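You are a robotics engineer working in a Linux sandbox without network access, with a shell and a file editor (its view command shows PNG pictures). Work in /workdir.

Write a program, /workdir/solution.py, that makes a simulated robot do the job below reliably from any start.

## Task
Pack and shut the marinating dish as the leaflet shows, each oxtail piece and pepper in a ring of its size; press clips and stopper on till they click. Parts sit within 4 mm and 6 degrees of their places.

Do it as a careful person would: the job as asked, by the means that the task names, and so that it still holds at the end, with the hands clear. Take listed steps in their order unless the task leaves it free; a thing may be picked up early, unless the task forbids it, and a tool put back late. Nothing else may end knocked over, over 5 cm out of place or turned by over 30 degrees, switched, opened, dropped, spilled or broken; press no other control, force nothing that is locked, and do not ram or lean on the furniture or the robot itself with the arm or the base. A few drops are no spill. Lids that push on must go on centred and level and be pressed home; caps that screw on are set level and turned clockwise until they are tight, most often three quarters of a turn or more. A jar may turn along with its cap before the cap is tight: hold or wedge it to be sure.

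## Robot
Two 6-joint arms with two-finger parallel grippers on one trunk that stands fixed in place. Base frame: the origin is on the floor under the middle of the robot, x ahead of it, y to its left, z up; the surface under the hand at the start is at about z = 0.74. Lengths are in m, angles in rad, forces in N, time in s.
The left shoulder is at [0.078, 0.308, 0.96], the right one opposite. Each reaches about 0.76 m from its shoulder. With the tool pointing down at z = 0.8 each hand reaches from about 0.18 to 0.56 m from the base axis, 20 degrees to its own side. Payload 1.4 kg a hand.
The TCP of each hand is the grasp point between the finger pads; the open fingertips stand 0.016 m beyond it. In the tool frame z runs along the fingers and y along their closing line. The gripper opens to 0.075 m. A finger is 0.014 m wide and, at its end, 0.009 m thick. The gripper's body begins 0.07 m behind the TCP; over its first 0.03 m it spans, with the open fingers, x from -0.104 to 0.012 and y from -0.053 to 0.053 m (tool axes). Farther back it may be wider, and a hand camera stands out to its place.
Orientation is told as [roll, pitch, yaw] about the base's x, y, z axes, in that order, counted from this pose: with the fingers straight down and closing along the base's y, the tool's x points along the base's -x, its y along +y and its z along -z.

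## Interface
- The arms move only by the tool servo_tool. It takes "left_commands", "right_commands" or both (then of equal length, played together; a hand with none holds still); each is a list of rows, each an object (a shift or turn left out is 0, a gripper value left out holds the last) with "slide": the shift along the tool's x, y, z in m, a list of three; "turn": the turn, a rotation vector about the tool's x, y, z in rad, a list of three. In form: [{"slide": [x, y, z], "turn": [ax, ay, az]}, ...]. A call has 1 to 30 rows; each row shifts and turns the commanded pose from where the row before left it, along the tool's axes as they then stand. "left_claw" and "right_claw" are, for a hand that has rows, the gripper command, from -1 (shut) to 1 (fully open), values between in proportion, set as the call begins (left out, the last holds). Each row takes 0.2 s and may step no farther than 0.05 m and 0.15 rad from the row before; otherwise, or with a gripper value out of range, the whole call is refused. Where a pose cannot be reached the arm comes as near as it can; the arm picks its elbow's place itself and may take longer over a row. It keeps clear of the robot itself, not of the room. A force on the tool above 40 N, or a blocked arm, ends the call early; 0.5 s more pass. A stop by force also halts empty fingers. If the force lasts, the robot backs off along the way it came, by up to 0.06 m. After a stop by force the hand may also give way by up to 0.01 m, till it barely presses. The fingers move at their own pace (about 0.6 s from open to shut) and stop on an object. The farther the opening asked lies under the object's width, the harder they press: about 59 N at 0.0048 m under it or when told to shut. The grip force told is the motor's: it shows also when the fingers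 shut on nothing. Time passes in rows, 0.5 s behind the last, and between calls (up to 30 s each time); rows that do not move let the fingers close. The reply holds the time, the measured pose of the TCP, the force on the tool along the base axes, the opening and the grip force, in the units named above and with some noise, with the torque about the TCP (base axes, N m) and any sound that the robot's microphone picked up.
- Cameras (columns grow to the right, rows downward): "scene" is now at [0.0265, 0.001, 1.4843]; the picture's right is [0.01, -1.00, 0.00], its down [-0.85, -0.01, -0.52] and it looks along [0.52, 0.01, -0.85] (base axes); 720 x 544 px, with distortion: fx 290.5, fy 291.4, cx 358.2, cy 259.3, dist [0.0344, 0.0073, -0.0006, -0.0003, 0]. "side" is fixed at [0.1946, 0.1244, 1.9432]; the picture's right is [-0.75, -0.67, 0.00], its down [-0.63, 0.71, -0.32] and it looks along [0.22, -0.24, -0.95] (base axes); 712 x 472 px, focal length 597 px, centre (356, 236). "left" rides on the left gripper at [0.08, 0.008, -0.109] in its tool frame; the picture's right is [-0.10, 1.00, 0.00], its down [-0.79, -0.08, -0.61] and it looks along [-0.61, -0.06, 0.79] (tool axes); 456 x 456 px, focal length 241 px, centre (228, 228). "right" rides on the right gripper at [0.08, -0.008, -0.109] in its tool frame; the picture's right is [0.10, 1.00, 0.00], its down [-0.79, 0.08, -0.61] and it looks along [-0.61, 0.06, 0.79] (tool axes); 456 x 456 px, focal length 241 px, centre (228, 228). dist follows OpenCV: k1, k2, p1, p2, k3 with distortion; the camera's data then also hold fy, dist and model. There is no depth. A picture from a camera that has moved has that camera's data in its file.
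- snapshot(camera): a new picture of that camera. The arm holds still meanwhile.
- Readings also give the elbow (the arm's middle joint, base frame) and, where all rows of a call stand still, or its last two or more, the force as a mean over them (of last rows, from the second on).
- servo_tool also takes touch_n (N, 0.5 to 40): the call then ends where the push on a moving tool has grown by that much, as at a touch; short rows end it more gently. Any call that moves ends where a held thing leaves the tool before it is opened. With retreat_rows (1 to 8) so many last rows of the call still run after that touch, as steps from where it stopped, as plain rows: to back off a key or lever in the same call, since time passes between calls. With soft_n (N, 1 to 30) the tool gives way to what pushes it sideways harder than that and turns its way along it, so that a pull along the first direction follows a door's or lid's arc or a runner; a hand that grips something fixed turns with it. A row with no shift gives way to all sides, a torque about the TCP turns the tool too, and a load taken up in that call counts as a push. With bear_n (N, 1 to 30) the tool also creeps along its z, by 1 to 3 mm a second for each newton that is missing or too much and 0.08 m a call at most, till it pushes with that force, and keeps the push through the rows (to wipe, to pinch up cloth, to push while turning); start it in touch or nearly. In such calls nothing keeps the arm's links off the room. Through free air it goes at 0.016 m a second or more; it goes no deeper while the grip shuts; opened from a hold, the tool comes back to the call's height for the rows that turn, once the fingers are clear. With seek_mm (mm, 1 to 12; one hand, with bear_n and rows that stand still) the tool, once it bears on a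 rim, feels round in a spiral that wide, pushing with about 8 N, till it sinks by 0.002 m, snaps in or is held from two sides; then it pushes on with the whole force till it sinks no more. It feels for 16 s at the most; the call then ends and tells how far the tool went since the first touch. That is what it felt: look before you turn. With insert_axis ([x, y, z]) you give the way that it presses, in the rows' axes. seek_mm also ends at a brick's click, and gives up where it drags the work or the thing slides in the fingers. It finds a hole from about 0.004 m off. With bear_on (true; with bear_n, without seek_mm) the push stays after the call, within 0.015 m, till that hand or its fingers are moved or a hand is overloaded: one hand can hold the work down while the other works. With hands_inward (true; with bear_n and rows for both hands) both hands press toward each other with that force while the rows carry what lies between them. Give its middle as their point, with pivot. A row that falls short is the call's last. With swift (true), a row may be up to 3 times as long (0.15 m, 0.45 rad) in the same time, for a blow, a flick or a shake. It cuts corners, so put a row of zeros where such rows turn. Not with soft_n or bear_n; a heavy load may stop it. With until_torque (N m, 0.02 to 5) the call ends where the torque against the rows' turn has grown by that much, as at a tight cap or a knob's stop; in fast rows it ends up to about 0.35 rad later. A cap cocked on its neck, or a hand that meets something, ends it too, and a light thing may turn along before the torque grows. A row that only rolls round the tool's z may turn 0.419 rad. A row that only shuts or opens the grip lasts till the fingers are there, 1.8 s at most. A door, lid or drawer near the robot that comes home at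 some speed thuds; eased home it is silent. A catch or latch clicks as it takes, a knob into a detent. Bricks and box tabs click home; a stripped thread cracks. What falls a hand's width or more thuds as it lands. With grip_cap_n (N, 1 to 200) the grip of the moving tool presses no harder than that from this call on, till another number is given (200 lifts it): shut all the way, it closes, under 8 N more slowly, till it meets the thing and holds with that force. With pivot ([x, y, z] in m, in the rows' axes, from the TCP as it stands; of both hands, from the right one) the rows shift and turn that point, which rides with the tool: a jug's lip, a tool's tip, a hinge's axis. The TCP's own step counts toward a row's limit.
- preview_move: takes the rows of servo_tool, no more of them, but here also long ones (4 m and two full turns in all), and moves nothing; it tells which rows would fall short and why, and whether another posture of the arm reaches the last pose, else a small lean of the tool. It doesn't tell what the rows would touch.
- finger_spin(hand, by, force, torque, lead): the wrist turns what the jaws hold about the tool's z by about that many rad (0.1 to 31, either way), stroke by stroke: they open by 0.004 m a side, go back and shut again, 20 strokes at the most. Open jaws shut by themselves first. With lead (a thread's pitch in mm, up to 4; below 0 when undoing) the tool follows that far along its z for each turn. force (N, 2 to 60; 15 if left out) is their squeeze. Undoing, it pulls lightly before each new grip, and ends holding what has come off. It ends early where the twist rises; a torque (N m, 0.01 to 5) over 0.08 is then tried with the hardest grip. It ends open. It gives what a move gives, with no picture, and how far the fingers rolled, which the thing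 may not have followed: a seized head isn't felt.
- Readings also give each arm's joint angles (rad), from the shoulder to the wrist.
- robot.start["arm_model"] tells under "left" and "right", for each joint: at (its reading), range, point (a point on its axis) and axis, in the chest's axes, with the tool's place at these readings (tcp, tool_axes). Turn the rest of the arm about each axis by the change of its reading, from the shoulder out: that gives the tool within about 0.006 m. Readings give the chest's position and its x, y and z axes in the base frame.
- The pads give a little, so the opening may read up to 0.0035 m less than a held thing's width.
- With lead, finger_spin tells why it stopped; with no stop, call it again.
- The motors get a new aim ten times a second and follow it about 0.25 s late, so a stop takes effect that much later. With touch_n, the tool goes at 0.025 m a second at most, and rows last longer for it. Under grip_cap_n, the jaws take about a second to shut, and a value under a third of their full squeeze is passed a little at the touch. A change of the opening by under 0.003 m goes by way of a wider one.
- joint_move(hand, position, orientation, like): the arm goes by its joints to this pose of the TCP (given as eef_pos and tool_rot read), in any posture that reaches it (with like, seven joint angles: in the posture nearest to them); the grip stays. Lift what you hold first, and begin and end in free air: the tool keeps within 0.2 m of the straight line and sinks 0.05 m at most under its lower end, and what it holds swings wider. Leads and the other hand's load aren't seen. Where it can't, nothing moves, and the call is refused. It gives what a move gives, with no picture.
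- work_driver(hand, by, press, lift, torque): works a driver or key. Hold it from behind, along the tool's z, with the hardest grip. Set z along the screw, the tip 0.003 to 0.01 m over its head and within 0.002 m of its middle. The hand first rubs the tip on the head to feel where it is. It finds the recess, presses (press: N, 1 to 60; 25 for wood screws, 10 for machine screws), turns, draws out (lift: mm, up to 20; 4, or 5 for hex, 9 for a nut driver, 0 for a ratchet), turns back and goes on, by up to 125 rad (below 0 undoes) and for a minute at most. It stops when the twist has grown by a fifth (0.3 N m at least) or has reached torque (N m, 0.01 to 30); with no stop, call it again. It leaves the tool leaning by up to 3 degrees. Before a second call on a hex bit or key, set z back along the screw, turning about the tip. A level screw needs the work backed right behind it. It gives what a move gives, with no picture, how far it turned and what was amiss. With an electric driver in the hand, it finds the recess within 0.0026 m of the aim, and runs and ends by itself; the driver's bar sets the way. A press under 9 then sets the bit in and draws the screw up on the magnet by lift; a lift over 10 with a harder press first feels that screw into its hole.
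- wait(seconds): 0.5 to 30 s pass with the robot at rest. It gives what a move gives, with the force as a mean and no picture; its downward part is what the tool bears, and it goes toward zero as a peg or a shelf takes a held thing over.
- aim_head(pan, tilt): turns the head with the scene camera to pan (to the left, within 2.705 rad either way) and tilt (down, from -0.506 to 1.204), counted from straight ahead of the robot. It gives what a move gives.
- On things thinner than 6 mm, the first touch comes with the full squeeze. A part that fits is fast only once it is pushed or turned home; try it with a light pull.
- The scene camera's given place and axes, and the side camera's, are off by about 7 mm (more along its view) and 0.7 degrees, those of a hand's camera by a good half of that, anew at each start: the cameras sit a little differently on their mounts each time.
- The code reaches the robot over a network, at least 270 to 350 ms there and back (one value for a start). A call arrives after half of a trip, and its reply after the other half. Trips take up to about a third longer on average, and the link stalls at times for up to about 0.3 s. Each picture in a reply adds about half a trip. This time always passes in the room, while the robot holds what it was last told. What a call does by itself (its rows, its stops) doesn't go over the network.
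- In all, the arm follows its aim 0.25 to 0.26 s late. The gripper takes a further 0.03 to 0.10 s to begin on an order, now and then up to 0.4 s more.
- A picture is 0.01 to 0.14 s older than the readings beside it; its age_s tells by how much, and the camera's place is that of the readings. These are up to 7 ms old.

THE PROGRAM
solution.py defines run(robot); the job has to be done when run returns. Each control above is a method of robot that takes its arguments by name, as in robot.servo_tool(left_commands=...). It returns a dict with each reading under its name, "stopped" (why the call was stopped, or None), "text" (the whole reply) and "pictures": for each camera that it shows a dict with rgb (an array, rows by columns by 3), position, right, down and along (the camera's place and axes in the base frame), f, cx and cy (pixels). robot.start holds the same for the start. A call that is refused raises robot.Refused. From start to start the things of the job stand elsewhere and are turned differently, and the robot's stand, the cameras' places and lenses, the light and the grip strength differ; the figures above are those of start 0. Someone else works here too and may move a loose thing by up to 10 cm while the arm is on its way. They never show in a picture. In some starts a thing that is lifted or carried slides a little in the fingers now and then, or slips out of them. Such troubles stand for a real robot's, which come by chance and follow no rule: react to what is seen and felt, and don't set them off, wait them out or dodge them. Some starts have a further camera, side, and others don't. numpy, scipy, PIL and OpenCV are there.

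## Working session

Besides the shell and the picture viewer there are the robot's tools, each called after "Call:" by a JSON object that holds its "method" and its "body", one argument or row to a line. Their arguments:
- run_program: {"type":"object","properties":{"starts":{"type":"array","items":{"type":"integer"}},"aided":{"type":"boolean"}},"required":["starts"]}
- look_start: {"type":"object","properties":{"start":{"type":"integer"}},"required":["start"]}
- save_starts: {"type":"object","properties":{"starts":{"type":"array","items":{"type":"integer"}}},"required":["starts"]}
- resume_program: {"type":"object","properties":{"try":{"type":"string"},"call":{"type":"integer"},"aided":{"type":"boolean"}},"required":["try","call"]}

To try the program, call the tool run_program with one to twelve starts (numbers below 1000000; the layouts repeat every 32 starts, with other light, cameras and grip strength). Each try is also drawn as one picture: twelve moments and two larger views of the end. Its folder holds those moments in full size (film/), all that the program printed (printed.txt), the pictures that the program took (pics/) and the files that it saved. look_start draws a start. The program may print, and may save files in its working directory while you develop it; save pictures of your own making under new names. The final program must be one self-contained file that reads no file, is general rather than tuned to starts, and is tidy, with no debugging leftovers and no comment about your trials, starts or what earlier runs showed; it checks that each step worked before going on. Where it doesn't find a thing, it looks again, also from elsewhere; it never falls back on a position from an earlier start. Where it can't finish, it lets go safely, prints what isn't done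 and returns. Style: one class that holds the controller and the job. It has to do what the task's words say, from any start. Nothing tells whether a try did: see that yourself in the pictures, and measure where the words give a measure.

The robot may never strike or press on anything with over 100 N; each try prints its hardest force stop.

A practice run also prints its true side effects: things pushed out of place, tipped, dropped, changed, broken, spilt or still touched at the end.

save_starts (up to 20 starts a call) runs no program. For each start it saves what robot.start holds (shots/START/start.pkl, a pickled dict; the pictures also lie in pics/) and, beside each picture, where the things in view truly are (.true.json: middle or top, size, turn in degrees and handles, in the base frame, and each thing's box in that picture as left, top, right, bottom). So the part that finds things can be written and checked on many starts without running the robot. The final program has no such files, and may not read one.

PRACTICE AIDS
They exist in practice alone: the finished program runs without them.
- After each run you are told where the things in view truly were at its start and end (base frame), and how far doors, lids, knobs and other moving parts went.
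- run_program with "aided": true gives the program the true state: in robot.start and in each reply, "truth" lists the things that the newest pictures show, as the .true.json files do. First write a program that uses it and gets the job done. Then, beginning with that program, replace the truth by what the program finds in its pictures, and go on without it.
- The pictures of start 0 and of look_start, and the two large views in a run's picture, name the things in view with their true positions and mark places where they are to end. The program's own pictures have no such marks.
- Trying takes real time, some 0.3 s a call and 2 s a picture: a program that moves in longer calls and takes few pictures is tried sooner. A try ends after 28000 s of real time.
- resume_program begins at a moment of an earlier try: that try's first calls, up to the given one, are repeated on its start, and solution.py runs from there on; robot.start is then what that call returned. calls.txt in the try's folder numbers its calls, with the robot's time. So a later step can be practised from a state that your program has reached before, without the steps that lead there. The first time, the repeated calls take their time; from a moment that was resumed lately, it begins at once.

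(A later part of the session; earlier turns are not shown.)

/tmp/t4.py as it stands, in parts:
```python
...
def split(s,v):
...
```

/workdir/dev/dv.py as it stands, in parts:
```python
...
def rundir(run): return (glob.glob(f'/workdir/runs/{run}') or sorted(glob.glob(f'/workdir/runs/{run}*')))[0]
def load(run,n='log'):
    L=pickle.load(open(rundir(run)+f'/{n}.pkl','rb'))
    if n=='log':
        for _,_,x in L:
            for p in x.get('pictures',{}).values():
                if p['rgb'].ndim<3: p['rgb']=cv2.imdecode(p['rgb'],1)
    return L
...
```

View /workdir/dev/img/m.png

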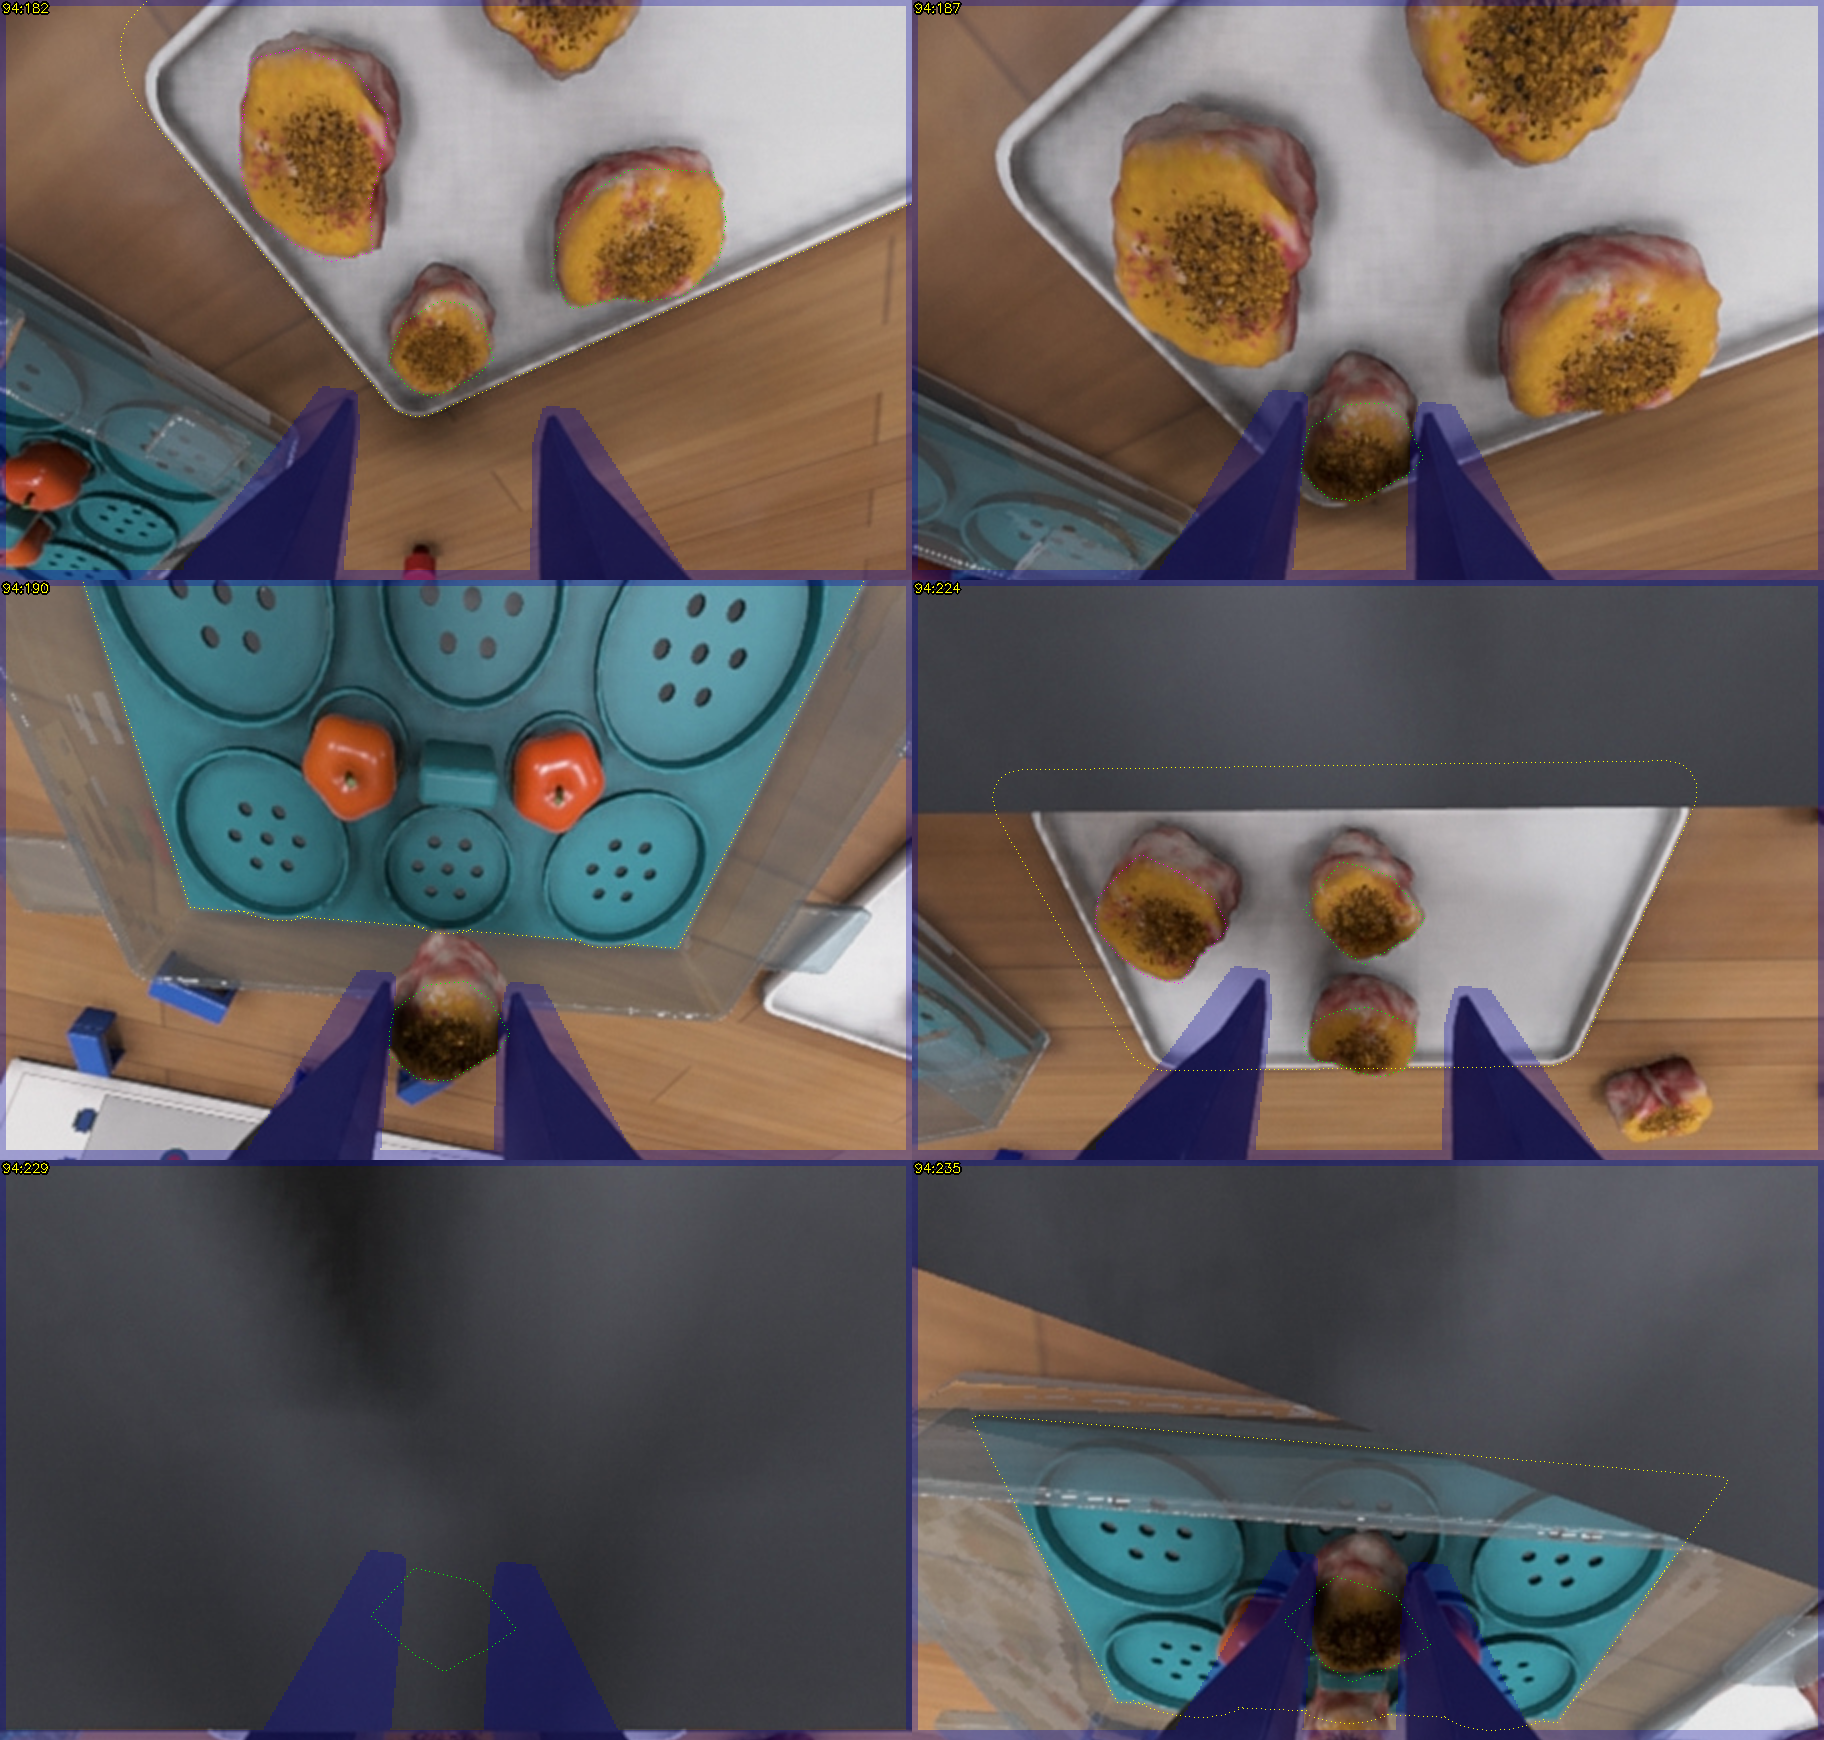

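```bash
cd /workdir/dev; cat > /tmp/x.py <<'E'
from dv import *
L=pickle.load(open(rundir('038_start90')+'/log.pkl','rb'))
for k in list(range(155,174))+[180,213,215,216]:
    n,a,r=L[k]
    if 'left_eef_pos' in r: print(k,n[:5],len(a.get('left_commands',[])),r['left_eef_pos'],r['left_tool_rot'],r['left_joint angles'],r['left_contact_force'],[l[:150] for l in r['text'].split('\n') if not l.startswith(('left','right','chest','time','head','stops'))][:2])
L=pickle.load(open(rundir('038_start94')+'/log.pkl','rb'))
for k in (224,229,232,235,245):
    n,a,r=L[k];p=r['pictures']['right'];print(k,np.round(p['position'],3),np.round(p['along'],2),a['camera_pose'][:3,3])
for k in range(243,251):
    n,a,r=L[k]
    if 'right_eef_pos' in r: print(k,n[:5],a.get('right_claw'),r['right_eef_pos'],r['right_finger_gap'],r['right_finger_force'],r['right_contact_force'],r.get('heard'))
E
PYTHONPATH=.:$PYTHONPATH python /tmp/x.py; grep calibrated ../runs/038_start9[04]/notes.txt
```

```text
155 servo 30 [0.5505, 0.0134, 0.8278] [-0.016, -0.483, -0.467] [0.529, 1.025, 0.0, 0.93, 0.703, 1.583, 0.052] [0.5, 0.1, 1.2] []
157 servo 25 [0.5471, 0.016, 0.8285] [0.108, 0.028, -2.573] [0.595, 1.206, 0.0, 0.559, 1.267, 1.553, -1.977] [-7.3, 4.0, -1.1] []
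159 wait 0 [0.5469, 0.0162, 0.8307] [0.108, 0.028, -2.573] [0.595, 1.206, 0.0, 0.55, 1.276, 1.553, -1.977] [-6.7, 4.3, -0.1] []
161 servo 7 [0.5535, 0.0154, 0.8067] [0.098, 0.028, -2.569] [0.59, 1.307, 0.0, 0.442, 1.292, 1.557, -1.979] [-5.4, 2.9, -0.6] []
162 servo 7 [0.545, 0.0263, 0.7887] [0.049, 0.007, -2.564] [0.583, 1.3, 0.0, 0.517, 1.276, 1.557, -1.981] [5.0, -3.8, 2.9] []
163 servo 6 [0.5467, 0.0256, 0.7738] [0.056, 0.007, -2.564] [0.581, 1.312, 0.0, 0.553, 1.222, 1.555, -1.983] [0.0, -0.5, 0.2] []
164 servo 3 [0.5473, 0.025, 0.7723] [0.061, 0.008, -2.562] [0.581, 1.307, 0.0, 0.571, 1.204, 1.555, -1.979] [5.7, -3.8, -0.6] []
165 servo 6 [0.5669, 0.0144, 0.8138] [0.147, 0.045, -2.557] [0.578, 1.319, 0.0, 0.398, 1.272, 1.555, -1.981] [-11.5, 7.5, -2.8] []
166 servo 30 [0.3132, -0.0422, 0.8845] [0.025, 0.044, 0.353] [0.826, 0.745, 0.0, 1.19, 1.244, 1.539, 1.178] [3.2, -2.7, 0.8] []
167 servo 8 [0.3379, -0.1188, 0.873] [0.019, 0.038, 0.775] [0.885, 1.045, 0.0, 0.688, 1.422, 1.531, 1.66] [-0.6, 0.2, -1.9] []
169 servo 10 [0.3517, -0.1395, 0.8367] [-0.007, 0.042, 0.773] [0.89, 1.21, 0.0, 0.517, 1.405, 1.531, 1.662] [-1.3, 2.7, -0.2] []
170 servo 9 [0.3396, -0.1266, 0.7943] [0.058, 0.038, 0.775] [0.89, 1.196, 0.0, 0.714, 1.288, 1.527, 1.663] [1.7, -1.2, 0.1] []
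172 servo 11 [0.3645, -0.1524, 0.7935] [-0.036, 0.056, 0.763] [0.883, 1.356, 0.0, 0.398, 1.347, 1.518, 1.648] [-3.5, 4.2, 0.3] []
173 servo 11 [0.3538, -0.137, 0.7897] [0.038, 0.038, 0.78] [0.883, 1.328, 0.0, 0.466, 1.382, 1.529, 1.662] [0.4, -0.8, -0.5] []
180 servo 11 [0.3526, -0.1356, 0.7921] [0.042, 0.04, 0.777] [0.883, 1.318, 0.0, 0.476, 1.388, 1.527, 1.656] [-2.5, 2.9, -0.7] []
213 servo 11 [0.346, -0.1254, 0.7918] [0.088, 0.035, 0.782] [0.88, 1.293, 0.0, 0.529, 1.403, 1.529, 1.658] [-4.9, 5.4, -0.9] []
215 servo 9 [0.3429, -0.1295, 0.8089] [0.072, 0.052, 0.78] [0.883, 1.257, 0.0, 0.538, 1.414, 1.511, 1.66] [1.3, -0.6, -1.3] []
216 servo 30 [0.3433, -0.1306, 0.8191] [0.057, 0.059, 0.779] [0.883, 1.232, 0.0, 0.543, 1.415, 1.506, 1.658] [0.3, -0.4, -1.2] []
224 [0.132 0.149 0.935] [ 0.73  0.05 -0.68] [0.126 0.148 0.921]
229 [0.124 0.154 0.886] [ 0.71  0.04 -0.7 ] [0.119 0.152 0.872]
232 [ 0.154 -0.212  0.95 ] [ 0.68  0.27 -0.68] [ 0.143 -0.213  0.948]
235 [ 0.15  -0.21   0.893] [ 0.68  0.28 -0.67] [ 0.14  -0.213  0.892]
245 [ 0.148 -0.213  0.89 ] [ 0.67  0.27 -0.69] [ 0.138 -0.215  0.89 ]
243 servo None [0.2374, -0.1764, 0.7933] 0.0219 21.4 [-4.3, -0.6, 7.1] None
244 servo None [0.2376, -0.1762, 0.7935] 0.0219 22.3 [-3.8, -1.2, 7.4] None
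246 servo -0.20266666666666666 [0.2472, -0.1711, 0.7922] 0.0317 14.3 [-2.8, -2.3, 3.6] None
247 servo None [0.2474, -0.174, 0.858] 0.0317 14.3 [0.0, 0.1, -0.7] None
248 servo None [0.0354, -0.6011, 0.9428] 0.0317 14.2 [0.3, 0.6, -0.6] None
250 servo 1.0 [0.296, -0.1213, 0.922] 0.0746 0.0 [-0.3, -1.3, 0.1] thud, thud
../runs/038_start90/notes.txt:20 56s calibrated left [-0.1 0.3 0.7 3.6 -0.4 -1.4] [23.2 0.6 0.2 0.3 -0.4 -0.0] [-2.1 3.8 4.2 0.0 0.2 -0.0]
../runs/038_start90/notes.txt:116 309s calibrated right [0.0 -0.0 0.3 -0.1 0.3 -1.8] [8.2 -3.8 -1.8 -0.2 -0.4 0.0] [-3.3 2.6 -6.2 -0.1 -0.4 -0.1]
../runs/038_start94/notes.txt:40 113s calibrated left [0.6 0.4 -0.0 -2.2 1.8 2.6] [-18.8 -1.7 2.4 0.2 -0.4 0.0] [1.6 4.9 2.2 0.2 0.2 0.2]
../runs/038_start94/notes.txt:83 243s calibrated right [-0.2 0.2 0.5 0.4 -0.8 0.9] [-2.5 -1.7 0.6 -1.6 -0.8 -0.0] [2.3 -2.5 -2.0 0.0 -0.1 0.0]
```

```bash
cd /workdir/dev; ls; wc -l src/*; ls /workdir; ls /workdir/runs | tail -5
```

```text
__pycache__
b1.py
b2.py
b3.py
b4.py
b5.py
b6.py
b7.py
base.py
build.py
c1.py
c2.py
cal007.pkl
carve.py
d1.py
d2.py
dishobs.pkl
dv.py
e1.py
e2.py
e3.py
e4.py
e5.py
ed.py
f1.txt
f2.txt
f3.py
f4.py
f5.py
f6.py
f7.py
f_a.txt
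f_b.txt
feas.py
feas2.py
feas3.py
foodobs.pkl
fr.py
g1.py
g2.py
g3.py
g4.py
g5.py
g6.py
geo.pkl
geo.py
geo2.pkl
geo2.py
h1.py
h2.py
img
k1.py
k2.py
k3.py
k4.py
kin0.py
lag.py
lagdata.pkl
meet.pkl
mont.py
nofood.py
ox1.py
ox2.py
ox3.py
ox4.py
ox_large.pkl
ox_small.pkl
oxfit.pkl
oxviews.pkl
p1.py
p10.py
p11.py
p12.py
p2.py
p3.py
p4.py
p5.py
p6.py
p7.py
p8.py
p8.txt
p9.py
pat.py
pbase.py
pdev.py
r1.py
rackcams.pkl
replay.py
scenes.pkl
show.py
sights.pkl
sm.sh
sol.py
src
src_v1
src_v2
src_v3
src_v4
src_v5
src_v6
src_v7
src_v8
src_v9
sv.py
t1.py
t10.py
t11.py
t12.py
t13.py
t14.py
t15.py
t16.py
t17.py
t18.py
t19.py
t2.py
t20.py
t21.py
t22.py
t23.py
t24.py
t25.py
t26.py
t27.py
t28.py
t29.py
t3.py
t30.py
t4.py
t5.py
t6.py
t7.py
t8.py
t9.py
tab.py
top.py
tr.py
vis.py
wrap.py
x1.py
   171 src/a_geom.py
   433 src/b_vision.py
   466 src/c_robot.py
   232 src/d_survey.py
   690 src/e_job.py
    72 src/feas0.py
  2064 total
dev
pics
runs
shots
solution.py
start0
038_start90
038_start91
038_start92
038_start93
038_start94
```

```bash
cd /workdir/dev; cat src/c_robot.py
```

```text
# ---------------------------------------------------------------- the controller and the job

@dataclass(eq=False)
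class Thing:
    kind: Kind
    pose: np.ndarray
    size: float = 0.0               # of its patch, as long as a hand's camera has not told its kind
    seat: "Site" = None             # where it is in the dish, once it is there
    tries: int = 0                  # how often it was put there

    def blocks(self):
        return [Block(self.pose @ shift(x * MM, y * MM, (low + high) / 2 * MM),
                      np.array([half_x, half_y, (high - low) / 2]) * MM, corner * MM)
                for x, y, half_x, half_y, low, high, corner in self.kind.bulk]

    def hull(self):
        """Points round its bulk, in its own frame."""
        solids = [box(*bulk[:6]) if bulk[6] == 0 else lathe((bulk[2], bulk[4]), (bulk[2], bulk[5]), stretch=bulk[3] / bulk[2])[::2]
                  for bulk in self.kind.bulk]
        if self.kind in (RACK, LID):
            solids += [np.linspace(solids[0][a], solids[0][b], 9) for a, b in ((0, 2), (2, 6), (6, 4), (4, 0))]
        return np.vstack(solids)


@dataclass(eq=False)
class Site:
    """A place to put a thing: on a host that it moves with, or on the table."""
    host: Thing
    offset: np.ndarray
    depth: float = 0.0              # how far the thing sinks in, from where it could first touch
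    final: bool = False

    def pose(self):
        return self.host.pose @ self.offset if self.host else self.offset


@dataclass
class Carry:
    cost: float
    thing: Thing = None
    site: Site = None
    hand: str = None
    grip: Grip = None
    facing: float = 0.0             # the hand's turn on the thing
    tilt: float = 0.0               # its lean, fingers forward
    spin: float = 0.0               # the thing's turn on the site
    slide: np.ndarray = None        # where the dish is first dragged to, by this thing

    def grasp(self, shut=False):
        return self.grip.tool(self.facing, self.tilt, shut)


@dataclass
class Arm:
    aim: np.ndarray = None          # the commanded pose
    read: np.ndarray = None         # the pose that the motors have
    offsets: list = field(default_factory=list)     # of the told pose against the told place of the camera
    swing: float = 0.0              # the last reading of the first joint
    slack: float = 0.0              # where in its play that joint lies, from -1 to 1
    errors: np.ndarray = field(default_factory=lambda: USUAL_ERRORS.copy())
    calibrated: bool = False
    parked: bool = False
    holds: Thing = None             # its pose stays the one that it was taken from
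    in_hand: np.ndarray = None      # the held thing in the tool's frame
    as_taken: np.ndarray = None     # the same, before it could slide
    held_gap: float = 0.0
    askew: float = 0.0              # by how much it may still turn in the jaws


# An arm's errors: six joint offsets, a step of its base, a step of its camera, and the play of its first joint.
USUAL_ERRORS = np.r_[0, 0, 0, 0.02, np.zeros(14), 0.002]
ERROR_SPREAD = np.r_[0.012, 0.015, 0.015, 0.05, 0.04, 0.05, [0.012] * 3, 0.012, 0.015, 0.001, [0.006] * 3, [0.007] * 3, 0.001]
OPEN_TIPS = np.array([[6.8, -39, 13.5], [6.8, 39, 13.5]]) * MM
YAWS = np.arange(24) * 15 * DEG
TILTS = np.array([-30, -22, -15, -8, 0, 8, 16, 23, 30, 36, 42, 48, 54]) * DEG
SPINS = turn(2, YAWS)
EASY = 6.0          # a carry that costs more is weighed against two easier ones
PATIENCE = 14       # moves without progress before the job is given up
SLIDES = [(r * math.cos(a), r * math.sin(a), yaw * DEG) for r in (0.025, 0.042) for a in YAWS[::2] for yaw in (0, -10, 10)]
NUDGES = np.array([(0, 0), (0, 0), (1, 2), (-1, -2), (-1.5, 3.5), (1.5, -3.5)]) * MM     # tried in turn round a seat
TRUNK_ROOM = np.array([(-100, -10, 8, 25), (-90, 0, 3, 50)]) * MM    # its outline is known to about a centimetre
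AROUND = [(x, y) for x in (-1, 0, 1) for y in (-1, 0, 1) if x or y]
HOVER = 0.045
RELEASE = 0.011     # by how much the jaws open to let go
CLEAR = 0.001       # a thing is let go this far over its ground: in touch, it would be pushed aside
STICTION = 0.0015   # by how much the first joint trails its command
TREMOR = np.array([0.006, 0.016, -0.014, 0.015, 0.012, 0.008])      # of the six joints, at its start
FADING = np.r_[np.linspace(1, 0.2, 10) * (-1) ** np.arange(10), 0]


class Setback(Exception):
    """A move did not go as planned; the step starts over with a fresh look. Things named after the message are lost."""


def camera_of(picture):
    pose = shift(*picture["position"])
    u, _, v = np.linalg.svd(np.c_[picture["right"], picture["down"], picture["along"]])
    pose[:3, :3] = u @ v
    return pose


def adjoint(pose):
    """Turns a small step in the axes of pose into the same step in the axes that pose is given in."""
    axes, (x, y, z) = pose[:3, :3], pose[:3, 3]
    return np.block([[axes, np.array([[0, -z, y], [z, 0, -x], [-y, x, 0]]) @ axes], [np.zeros((3, 3)), axes]])


class DishPacker:
    def __init__(self, robot):
        self.robot = robot
        self.state = dict(robot.start)
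        self.arms = {hand: Arm() for hand in SIDE}
        for hand, arm in self.arms.items():
            self.take_reading(hand, robot.start["pictures"][hand])
            arm.aim = arm.read
        self.things = []
        self.leaflets = []
        self.flanks = []
        self.heard = ""                 # since the last part was led to its catch
        self.latched = 0                # how many parts have clicked and not popped off again
        self.shunned = []               # (hand, pose) where a move went wrong
        self.stirred = False            # whether a hand has been in the dish since its food was last looked over
        self.centrings = 0              # how often the packed rack was shifted
        self.slid = np.eye(4)           # the dish's pose, counted from where it stood

    # ------------------------------------------------------------ where the hands truly are

    def call(self, name, **arguments):
        reply = getattr(self.robot, name)(**arguments)
        self.state.update(reply)
        heard = str(reply.get("heard", ""))
        self.heard, self.latched = self.heard + heard, self.latched + heard.count("snap") - heard.count("pop")
        for hand in SIDE:
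            self.take_reading(hand, reply.get("pictures", {}).get(hand))
        return reply

    def take_reading(self, hand, picture):
        """Note the pose that the motors have; the told pose is off by a steady amount, the camera's place is not."""
        arm, (roll, pitch, yaw) = self.arms[hand], self.state[hand + "_tool_rot"]
        place, axes = shift(*self.state[hand + "_eef_pos"]), turn(2, yaw) @ turn(1, pitch) @ turn(0, roll) @ DOWN
        if picture:
            arm.read = camera_of(picture) @ np.linalg.inv(MOUNT[hand])
            arm.offsets.append(between(place, arm.read @ axes.T))
        else:
            arm.read = place @ step(np.median(arm.offsets, 0)) @ axes
        swing = inverse(hand, arm.read)[0]
        if abs(swing - arm.swing) > 0.0004:
            arm.slack, arm.swing = np.clip(arm.slack - (swing - arm.swing) / USUAL_ERRORS[18], -1, 1), swing

    def reading(self, hand):
        return self.arms[hand].read

    def gap(self, hand):
        return self.state[hand + "_finger_gap"]

    @staticmethod
    def base(hand, errors):
        return shift(*SHOULDER[hand]) @ step(errors[6:12]) @ shift(*-SHOULDER[hand])

    def true_tool(self, hand, q, slack, errors):
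        return self.base(hand, errors) @ forward(hand, q + errors[:6] + np.eye(6)[0] * slack * errors[18])

    def tool(self, hand):
        arm = self.arms[hand]
        return self.true_tool(hand, inverse(hand, self.reading(hand)), arm.slack, arm.errors)

    def joints(self, hand, poses):
        """The joint readings at which the tool truly has these poses."""
        arm = self.arms[hand]
        q = inverse(hand, np.linalg.inv(self.base(hand, arm.errors)) @ poses)
        return q - arm.errors[:6] - np.eye(6)[0] * arm.slack * arm.errors[18]

    def strain(self, hand, poses, spare=1.0):
        """A cost that grows toward the joints' limits and is infinite where the poses are out of reach."""
        q = self.joints(hand, poses)
        room = np.minimum(q - LOWEST, HIGHEST - q).min(-1) - 0.07 * spare
        bend = q[..., 2] + min(self.arms[hand].errors[2], 0) - CRANK
        stretch = np.exp(-np.maximum(bend - 0.35, 0) / 0.2) + 50 * np.maximum(0.35 - bend, 0)
        return np.where((room < 0) | (bend < 0.05 + 0.2 * spare), np.inf, np.exp(-np.abs(room) / 0.1) + stretch)

    def shunning(self, hand, poses):
        """How many moves have gone wrong in poses like these."""
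        count = np.zeros(poses.shape[:-2])
        for failed in (pose for who, pose in self.shunned if who == hand):
            near = np.linalg.norm(poses[..., :2, 3] - failed[:2, 3], axis=-1) < 0.04
            count += near * np.exp(((poses[..., :3, :3] * failed[:3, :3]).sum((-1, -2)) - 3) / 0.1)
        return count

    def room(self, hand, poses, gap, without=(), load=None, enough=0.05):
        """How far the gripper at these poses, with the points of its load, keeps from everything else."""
        own = GRIPPER + GRIPPER_OPENS * gap
        points = spread_over(poses, own if load is None else np.vstack([own, load]))
        blocks = self.leaflets + self.flanks + [b for thing in self.things if thing not in without for b in thing.blocks()]
        least = clearance(points, blocks, enough)
        near = poses[:, 0, 3] < 0.36
        if near.any():
            x, y, z = np.moveaxis(spread_over(forward(hand, self.joints(hand, poses[near]).T), own), -1, 0)
            post = np.hypot(x - SHOULDER[hand][0], y - SHOULDER[hand][1]) - 0.072
            trunk = np.minimum(post, np.maximum.reduce([x - 0.16, z - 0.855, np.abs(y) - 0.44])).min(1)
            least[near] = np.minimum(least[near], np.interp(trunk, *TRUNK_ROOM))
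        return least

    # ------------------------------------------------------------ moving

    def drive(self, hand, aims, rest=1, gap=None, **options):
        """Command these poses, one a row, then rest; False if the move was cut short."""
        arm = self.arms[hand]
        twists = [between(a, b) for a, b in zip([arm.aim] + aims, aims)]
        rows = [{"slide": t[:3].tolist(), "turn": t[3:].tolist()} for t in twists] + [{}] * rest
        if gap is not None:
            options[hand + "_claw"] = float(np.clip(2 * gap / WIDEST - 1, -1, 1))
        for first in range(0, len(rows), 30):
            reply = self.call("servo_tool", **{hand + "_commands": rows[first:first + 30]}, **options)
            if reply["stopped"] or "out of reach" in reply["text"] or "would meet" in reply["text"]:
                arm.aim = self.reading(hand)
                return False
        arm.aim = aims[-1] if aims else arm.aim
        return True

    def lag(self, hand):
        return inverse(hand, self.arms[hand].aim) - inverse(hand, self.reading(hand))

    def glide(self, hand, poses, pace=0.035, end_lag=None, **options):
        """Lead the tool through these poses, starting and ending gently; pace is the longest row."""
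        arm = self.arms[hand]
        now = inverse(hand, self.reading(hand))
        path = np.vstack([now, self.joints(hand, np.array(poses))])
        lag = self.lag(hand)
        swing = path[-1, 0] - now[0]
        if abs(swing) > 0.0008 and end_lag is None:
            lag[0] = math.copysign(max(STICTION, lag[0] * np.sign(swing)), swing)
        change = 0 if end_lag is None else end_lag - lag
        marks = [forward(hand, q) for q in path]
        hops = np.array([between(a, b) for a, b in zip(marks, marks[1:])])
        rows = np.maximum(np.linalg.norm(hops[:, :3], axis=1) / pace, np.linalg.norm(hops[:, 3:], axis=1) / 0.125)
        rows = np.r_[0, np.cumsum(rows + 1e-6)]
        count = math.ceil(rows[-1] + 1.5 * min(rows[-1], 1.5) + np.abs(change).sum() / 0.05)
        speed = np.minimum(np.minimum(np.arange(count), np.arange(count)[::-1]) * 0.35 + 0.3, 1)
        share = np.cumsum(speed) / speed.sum()
        aims = [np.array([np.interp(s * rows[-1], rows, column) for column in path.T]) + lag + change * s
                for s in share]
        arm.parked = False
        return self.drive(hand, [forward(hand, q) for q in aims], **options)

    def straight(self, hand, goal, pace=0.02, **options):
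        start = self.tool(hand)
        twist = between(start, goal)
        count = int(np.linalg.norm(twist[:3]) / 0.01) + 1
        return self.glide(hand, [start @ step(twist * (k + 1) / count) for k in range(count)], pace, **options)

    def lower(self, hand, goal, heights, **options):
        """Sink slowly to these heights over the goal; each stage takes out the miss of the one before."""
        for height in heights:
            if not self.straight(hand, shift(z=height) @ goal, 0.007, **options):
                raise Setback("the " + hand + " hand met something on its way down")
        return self.height(hand, goal)

    def height(self, hand, goal):
        return self.tool(hand)[2, 3] - goal[2, 3]

    def tremble(self, hand, goal, lag):
        """Aim at a goal close by with a tremor that dies away: it frees the joints from their friction."""
        aim = self.joints(hand, goal) + lag
        self.drive(hand, [forward(hand, aim + TREMOR * share) for share in FADING], 0)
        self.arms[hand].slack = 0.0

    def home_in(self, hand, goal, lag, close=0.0008):
        """Bring the tool to a goal close by as exactly as can be; return the lag that the joints have there."""
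        lags, self.arms[hand].slack = [], 0.0
        while not lags or len(lags) < 4 and apart(self.tool(hand), goal) > close:
            self.tremble(hand, goal, np.mean(lags, 0) if lags else lag)
            lags.append(self.lag(hand))
        return np.mean(lags, 0)

    def touch_down(self, hand, goal, start=0.011):
        """Sink in small steps from that far over the goal till the held thing rests; ease off, and return that height."""
        if self.height(hand, goal) > start + 0.008:
            self.lower(hand, goal, (start + 0.002,))
        lag = self.home_in(hand, shift(z=start) @ goal, self.lag(hand), 0.0014)
        for height in np.arange(start - 0.0035, -0.014, -0.0035):
            self.tremble(hand, shift(z=height) @ goal, lag)
            if self.height(hand, goal) > height + 0.0018:
                break
        height = self.height(hand, goal)
        self.home_in(hand, shift(z=height + CLEAR) @ goal, lag)
        return height

    def lead(self, hand, aims):
        """Move the joints' aims evenly to the first of these, and on through the others."""
        start = inverse(hand, self.arms[hand].aim)
        aims = np.vstack([np.linspace(start, aims[0], 3 + int(np.abs(aims[0] - start).sum() / 0.07))[1:-1], aims])
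        self.drive(hand, [forward(hand, aim) for aim in aims], 2)

    def push(self, hand, goal, lag, force, sway=0.0):
        """Bear down on what the tool has met over the goal, while a sideways force goes once round; then let up."""
        q, forces = self.joints(hand, shift(z=self.height(hand, goal)) @ goal), [(0, 0, -force)]
        if sway:
            forces = [(sway * math.cos(a), sway * math.sin(a), -force) for a in np.arange(13) * 36 * DEG] + forces
        self.lead(hand, q + lag + np.array(forces) @ give(hand, q).T)
        self.glide(hand, [self.tool(hand)], end_lag=lag)
        return self.height(hand, goal)

    def travel(self, hand, goal, gap=None):
        """Go to the goal through free air, in an arc about the shoulder that keeps a load level."""
        arm = self.arms[hand]

        def polar(pose):
            x, y, _ = pose[:3, 3] - SHOULDER[hand]
            yaw, pitch, roll = Rotation.from_matrix((pose @ DOWN)[:3, :3]).as_euler("ZYX")
            return np.array([math.atan2(y, x), math.hypot(x, y), pose[2, 3], wrap(yaw - math.atan2(y, x)), pitch, roll])

        def poses_through(keys):
            keys = np.vstack([np.linspace(a, b, 2 + int(np.abs((b - a) * (25, 70, 70, 9, 9, 9)).max()))[1:]
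                              for a, b in zip(keys, keys[1:])])
            poses = turn(2, keys[:, 0] + keys[:, 3]) @ turn(1, keys[:, 4]) @ turn(0, keys[:, 5]) @ DOWN
            poses[:, :2, 3] = SHOULDER[hand][:2] + keys[:, 1:2] * np.c_[np.cos(keys[:, 0]), np.sin(keys[:, 0])]
            poses[:, 2, 3] = keys[:, 2]
            return poses

        def raised(key, height, radius):
            top = np.r_[key[0], np.clip(key[1], 0.3, radius), max(key[2], height), key[3:]]
            return [key, key + (top - key) * (0, 0.15, 0.6, 0, 0, 0), top]

        if np.linalg.norm(between(arm.aim, self.reading(hand))[:3]) > 0.016:      # the command was lost track of
            arm.aim = self.reading(hand)
        first, last = polar(self.tool(hand)), polar(goal)
        load = apply(arm.in_hand, arm.holds.hull()) if arm.holds else None
        width = max(self.gap(hand), gap or 0)
        routes = [poses_through([first, last])]
        routes += [poses_through(raised(first, height, radius) + raised(last, height, radius)[::-1])
                   for radius in (0.7, 0.5, 0.44, 0.38, 0.32) for height in (0.86, 0.89, 0.93)]
        by_joints = np.linspace(*self.joints(hand, np.array([self.tool(hand), goal])), 30)[1:]
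        routes.append(np.array([self.true_tool(hand, q, arm.slack, arm.errors) for q in by_joints]))
        ends = self.room(hand, np.array([self.tool(hand), goal]), width, [arm.holds], load)
        best, most, hardest = None, -np.inf, self.strain(hand, np.array([self.tool(hand), goal]), 0.0).max() + 3
        for poses in routes:
            if (self.strain(hand, poses[1:-1], 0.0) < hardest).all():
                away = [np.linalg.norm(poses[:, :3, 3] - end[:3, 3], axis=1) for end in (self.tool(hand), goal)]
                wanted = np.minimum(np.minimum(ends[0] + 0.15 * away[0], ends[1] + 0.15 * away[1]) - 0.003, 0.024)
                spare = (self.room(hand, poses, width, [arm.holds], load) - wanted).min()
                if spare > most:
                    best, most = poses, spare
                if spare > 0:
                    break
        if best is None or most < -0.012:
            self.shunned.append((hand, goal))
            raise Setback("no free way for the " + hand + " hand")
        if not self.glide(hand, best, 0.03 if arm.holds else 0.042, end_lag=0, gap=gap):
            raise Setback("the " + hand + " hand was stopped on its way")

    def park(self, hand):
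        if not self.arms[hand].parked:
            self.travel(hand, upright(*SHOULDER[hand], -SIDE[hand] * 95 * DEG) @ shift(0.3) @ DOWN)
            self.arms[hand].parked = True

    # ------------------------------------------------------------ looking with a hand

    def look(self, hand):
        arm = self.arms[hand]
        picture = self.call("snapshot", camera=hand)["pictures"][hand]
        view = View(picture, None)
        view.joints, view.slack, view.tool = inverse(hand, arm.read), arm.slack, self.tool(hand)
        view.camera = view.tool @ MOUNT[hand] @ step(arm.errors[12:18])
        for side in (1, -1):
            finger = apply(view.tool, (FINGER + (0, self.gap(hand) / 2, 0)) * (1, side, 1))
            view.hide(finger[:8])
            view.hide(finger[4:])
        view.hidden[285:] = 1
        return view

    def viewpoints(self, hand, points, margin=0.03):
        """Tool poses from which the camera sees these points, and a cost for each."""
        arm = self.arms[hand]
        middle = points.mean(0)
        mount = MOUNT[hand] @ step(arm.errors[12:18])
        x, y, _ = middle - SHOULDER[hand]
        yaw, tilt, roll, distance = (a.ravel() for a in np.meshgrid(
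            np.arange(-105, 106, 15) * DEG, np.arange(-25, 36, 12) * DEG, np.array([-18, 0, 18]) * DEG,
            [0.17, 0.21, 0.25, 0.30, 0.36]))
        poses = turn(2, math.atan2(y, x) + yaw) @ turn(1, -tilt) @ turn(0, roll) @ DOWN
        ray = mount[:3, :3] @ (0, -0.44, 0.9)
        poses[:, :3, 3] = middle - (poses[:, :3, :3] @ (mount[:3, 3] + ray * distance[:, None])[..., None])[..., 0]
        cameras = poses @ mount
        local = (points - cameras[:, None, :3, 3]) @ cameras[:, :3, :3]
        right, down = local[..., 0] / local[..., 2], local[..., 1] / local[..., 2]
        in_view = ((np.abs(right) < 0.88) & (down > -0.88) & (down < -0.17) & (local[..., 2] > 0)).mean(1)
        slant = np.arccos(np.clip((cameras[:, 2, 3] - middle[2]) / distance, -1, 1))
        steep = 20 * DEG if np.ptp(points, axis=0).max() < 0.1 else 40 * DEG
        cost = 4 * (1 - in_view) + (slant / steep) ** 2 + distance / 0.12 + self.strain(hand, poses)
        keep = np.argsort(cost)[:min(500, np.isfinite(cost).sum())]
        if len(keep):
            load = apply(arm.in_hand, arm.holds.hull()) if arm.holds else None
            keep = keep[self.room(hand, poses[keep], WIDEST, [arm.holds], load) > margin]
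        if not len(keep):
            raise Setback("no place to look from")
        return poses[keep], cost[keep]

    def go_and_look(self, hand, points, unlike=(), margin=0.03, near=None):
        """Take a picture of these points, from a posture unlike those of the given views and near the given pose."""
        poses, cost = self.viewpoints(hand, points, margin)
        q = self.joints(hand, poses)
        cost = cost + (0.3 if near is None else 1.0) * np.abs(q - self.joints(hand, self.tool(hand) if near is None else near)).max(1)
        for view in unlike:
            cost = cost + 4 * np.exp(-np.linalg.norm((q - view.joints) * (2, 1, 1, 1.5, 2, 1), axis=1) ** 2 / 1.2)
        cost = cost + 3 * self.shunning(hand, poses)
        self.travel(hand, poses[cost.argmin()], None if self.arms[hand].holds else WIDEST)
        return self.look(hand)

    # ------------------------------------------------------------ learning an arm's errors

    def learn(self, hand, landmark, sights, tips):
        """Solve for the arm's errors from its sights of the landmark and of the fingertips."""
        arm = self.arms[hand]

        def misses(x):
            mount = MOUNT[hand] @ step(x[12:18])
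            out = [(x[:19] - USUAL_ERRORS) / ERROR_SPREAD, x[19:] / (0.002, 0.002, 0.0005, 0.001, 0.001, 0.01)]
            for q, slack, seen, whiten in sights:
                out.append(whiten @ between(self.true_tool(hand, q, slack, x) @ mount @ seen, landmark @ step(x[19:])))
            if tips is not None:
                local = apply(np.linalg.inv(mount), OPEN_TIPS)
                out.append((local[:, :2] / local[:, 2:] - tips).ravel() / 0.003)
            return np.concatenate(out)

        x = least_squares(misses, np.r_[arm.errors, np.zeros(6)], x_scale=0.01, loss="soft_l1", f_scale=2.5,
                          ftol=1e-4, max_nfev=12).x
        arm.errors = x[:19]
        return landmark @ step(x[19:])

    def rack_from_head(self):
        view, rack = self.survey(), self.one(RACK)
        guess = search(RACK, view, rack.pose, 0.03, np.arange(-6, 7, 2) * DEG, 0.002)
        return fit(RACK, view, guess, [0.01, 0.01, 1e-4, 1e-4, 1e-4, 0.1], (3, 2, 2)).pose

    def calibrate(self, hand):
        """Look at the rack in several postures and at the fingertips, to learn where hand and camera truly are."""
        arm, before, rack = self.arms[hand], self.rack_from_head(), self.one(RACK)
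        landmark, looks = rack.pose if rack.seat else before, self.guise(rack, alone=True)
        arm.errors, pose = USUAL_ERRORS.copy(), landmark
        views, sights, tips = [], [], None
        while len(sights) < 6:
            if len(views) - len(sights) >= 4:
                raise Setback("the " + hand + " camera cannot make out the rack")
            view = self.go_and_look(hand, apply(pose, box(0, 0, 105, 65, PLATE, PLATE)), views, 0.03 if len(sights) > 1 else 0.045)
            views.append(view)
            guess = search(self.guise(rack), view, pose, 0.05, np.arange(-12, 13, 3) * DEG, 0.005)
            spread = [0.02, 0.02, 0.02, 0.07, 0.07, 0.1]
            guess = fit(self.guise(rack), view, guess, spread, (12, 10, 8, 5, 3)).pose
            sight = fit(looks, view, guess, spread, (5, 3, 2, 2))
            if sight.support < (0.45 if sight.holes >= 8 else 0.8):
                continue
            seen = np.linalg.solve(view.camera, sight.pose)
            wobble = adjoint(np.linalg.inv(seen)) * np.repeat([0.4 * MM, 0.12 * DEG], 3)
            spread = np.linalg.inv(sight.weight + np.eye(6)) + wobble @ wobble.T
            sights.append((view.joints, view.slack, seen, np.linalg.cholesky(np.linalg.inv(spread)).T))
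            if len(sights) >= 5 and (pixels := fingertips([v.rgb for v in views])) is not None:
                tips = (pixels - view.centre) / view.focal
            pose = self.learn(hand, landmark, sights, tips)
        moved = between(before, self.rack_from_head())
        if np.linalg.norm(moved[:2]) > 0.004 or abs(moved[5]) > 2 * DEG:
            arm.errors = USUAL_ERRORS.copy()
            raise Setback("the rack was moved while the " + hand + " hand looked at it")
        arm.calibrated = True
```

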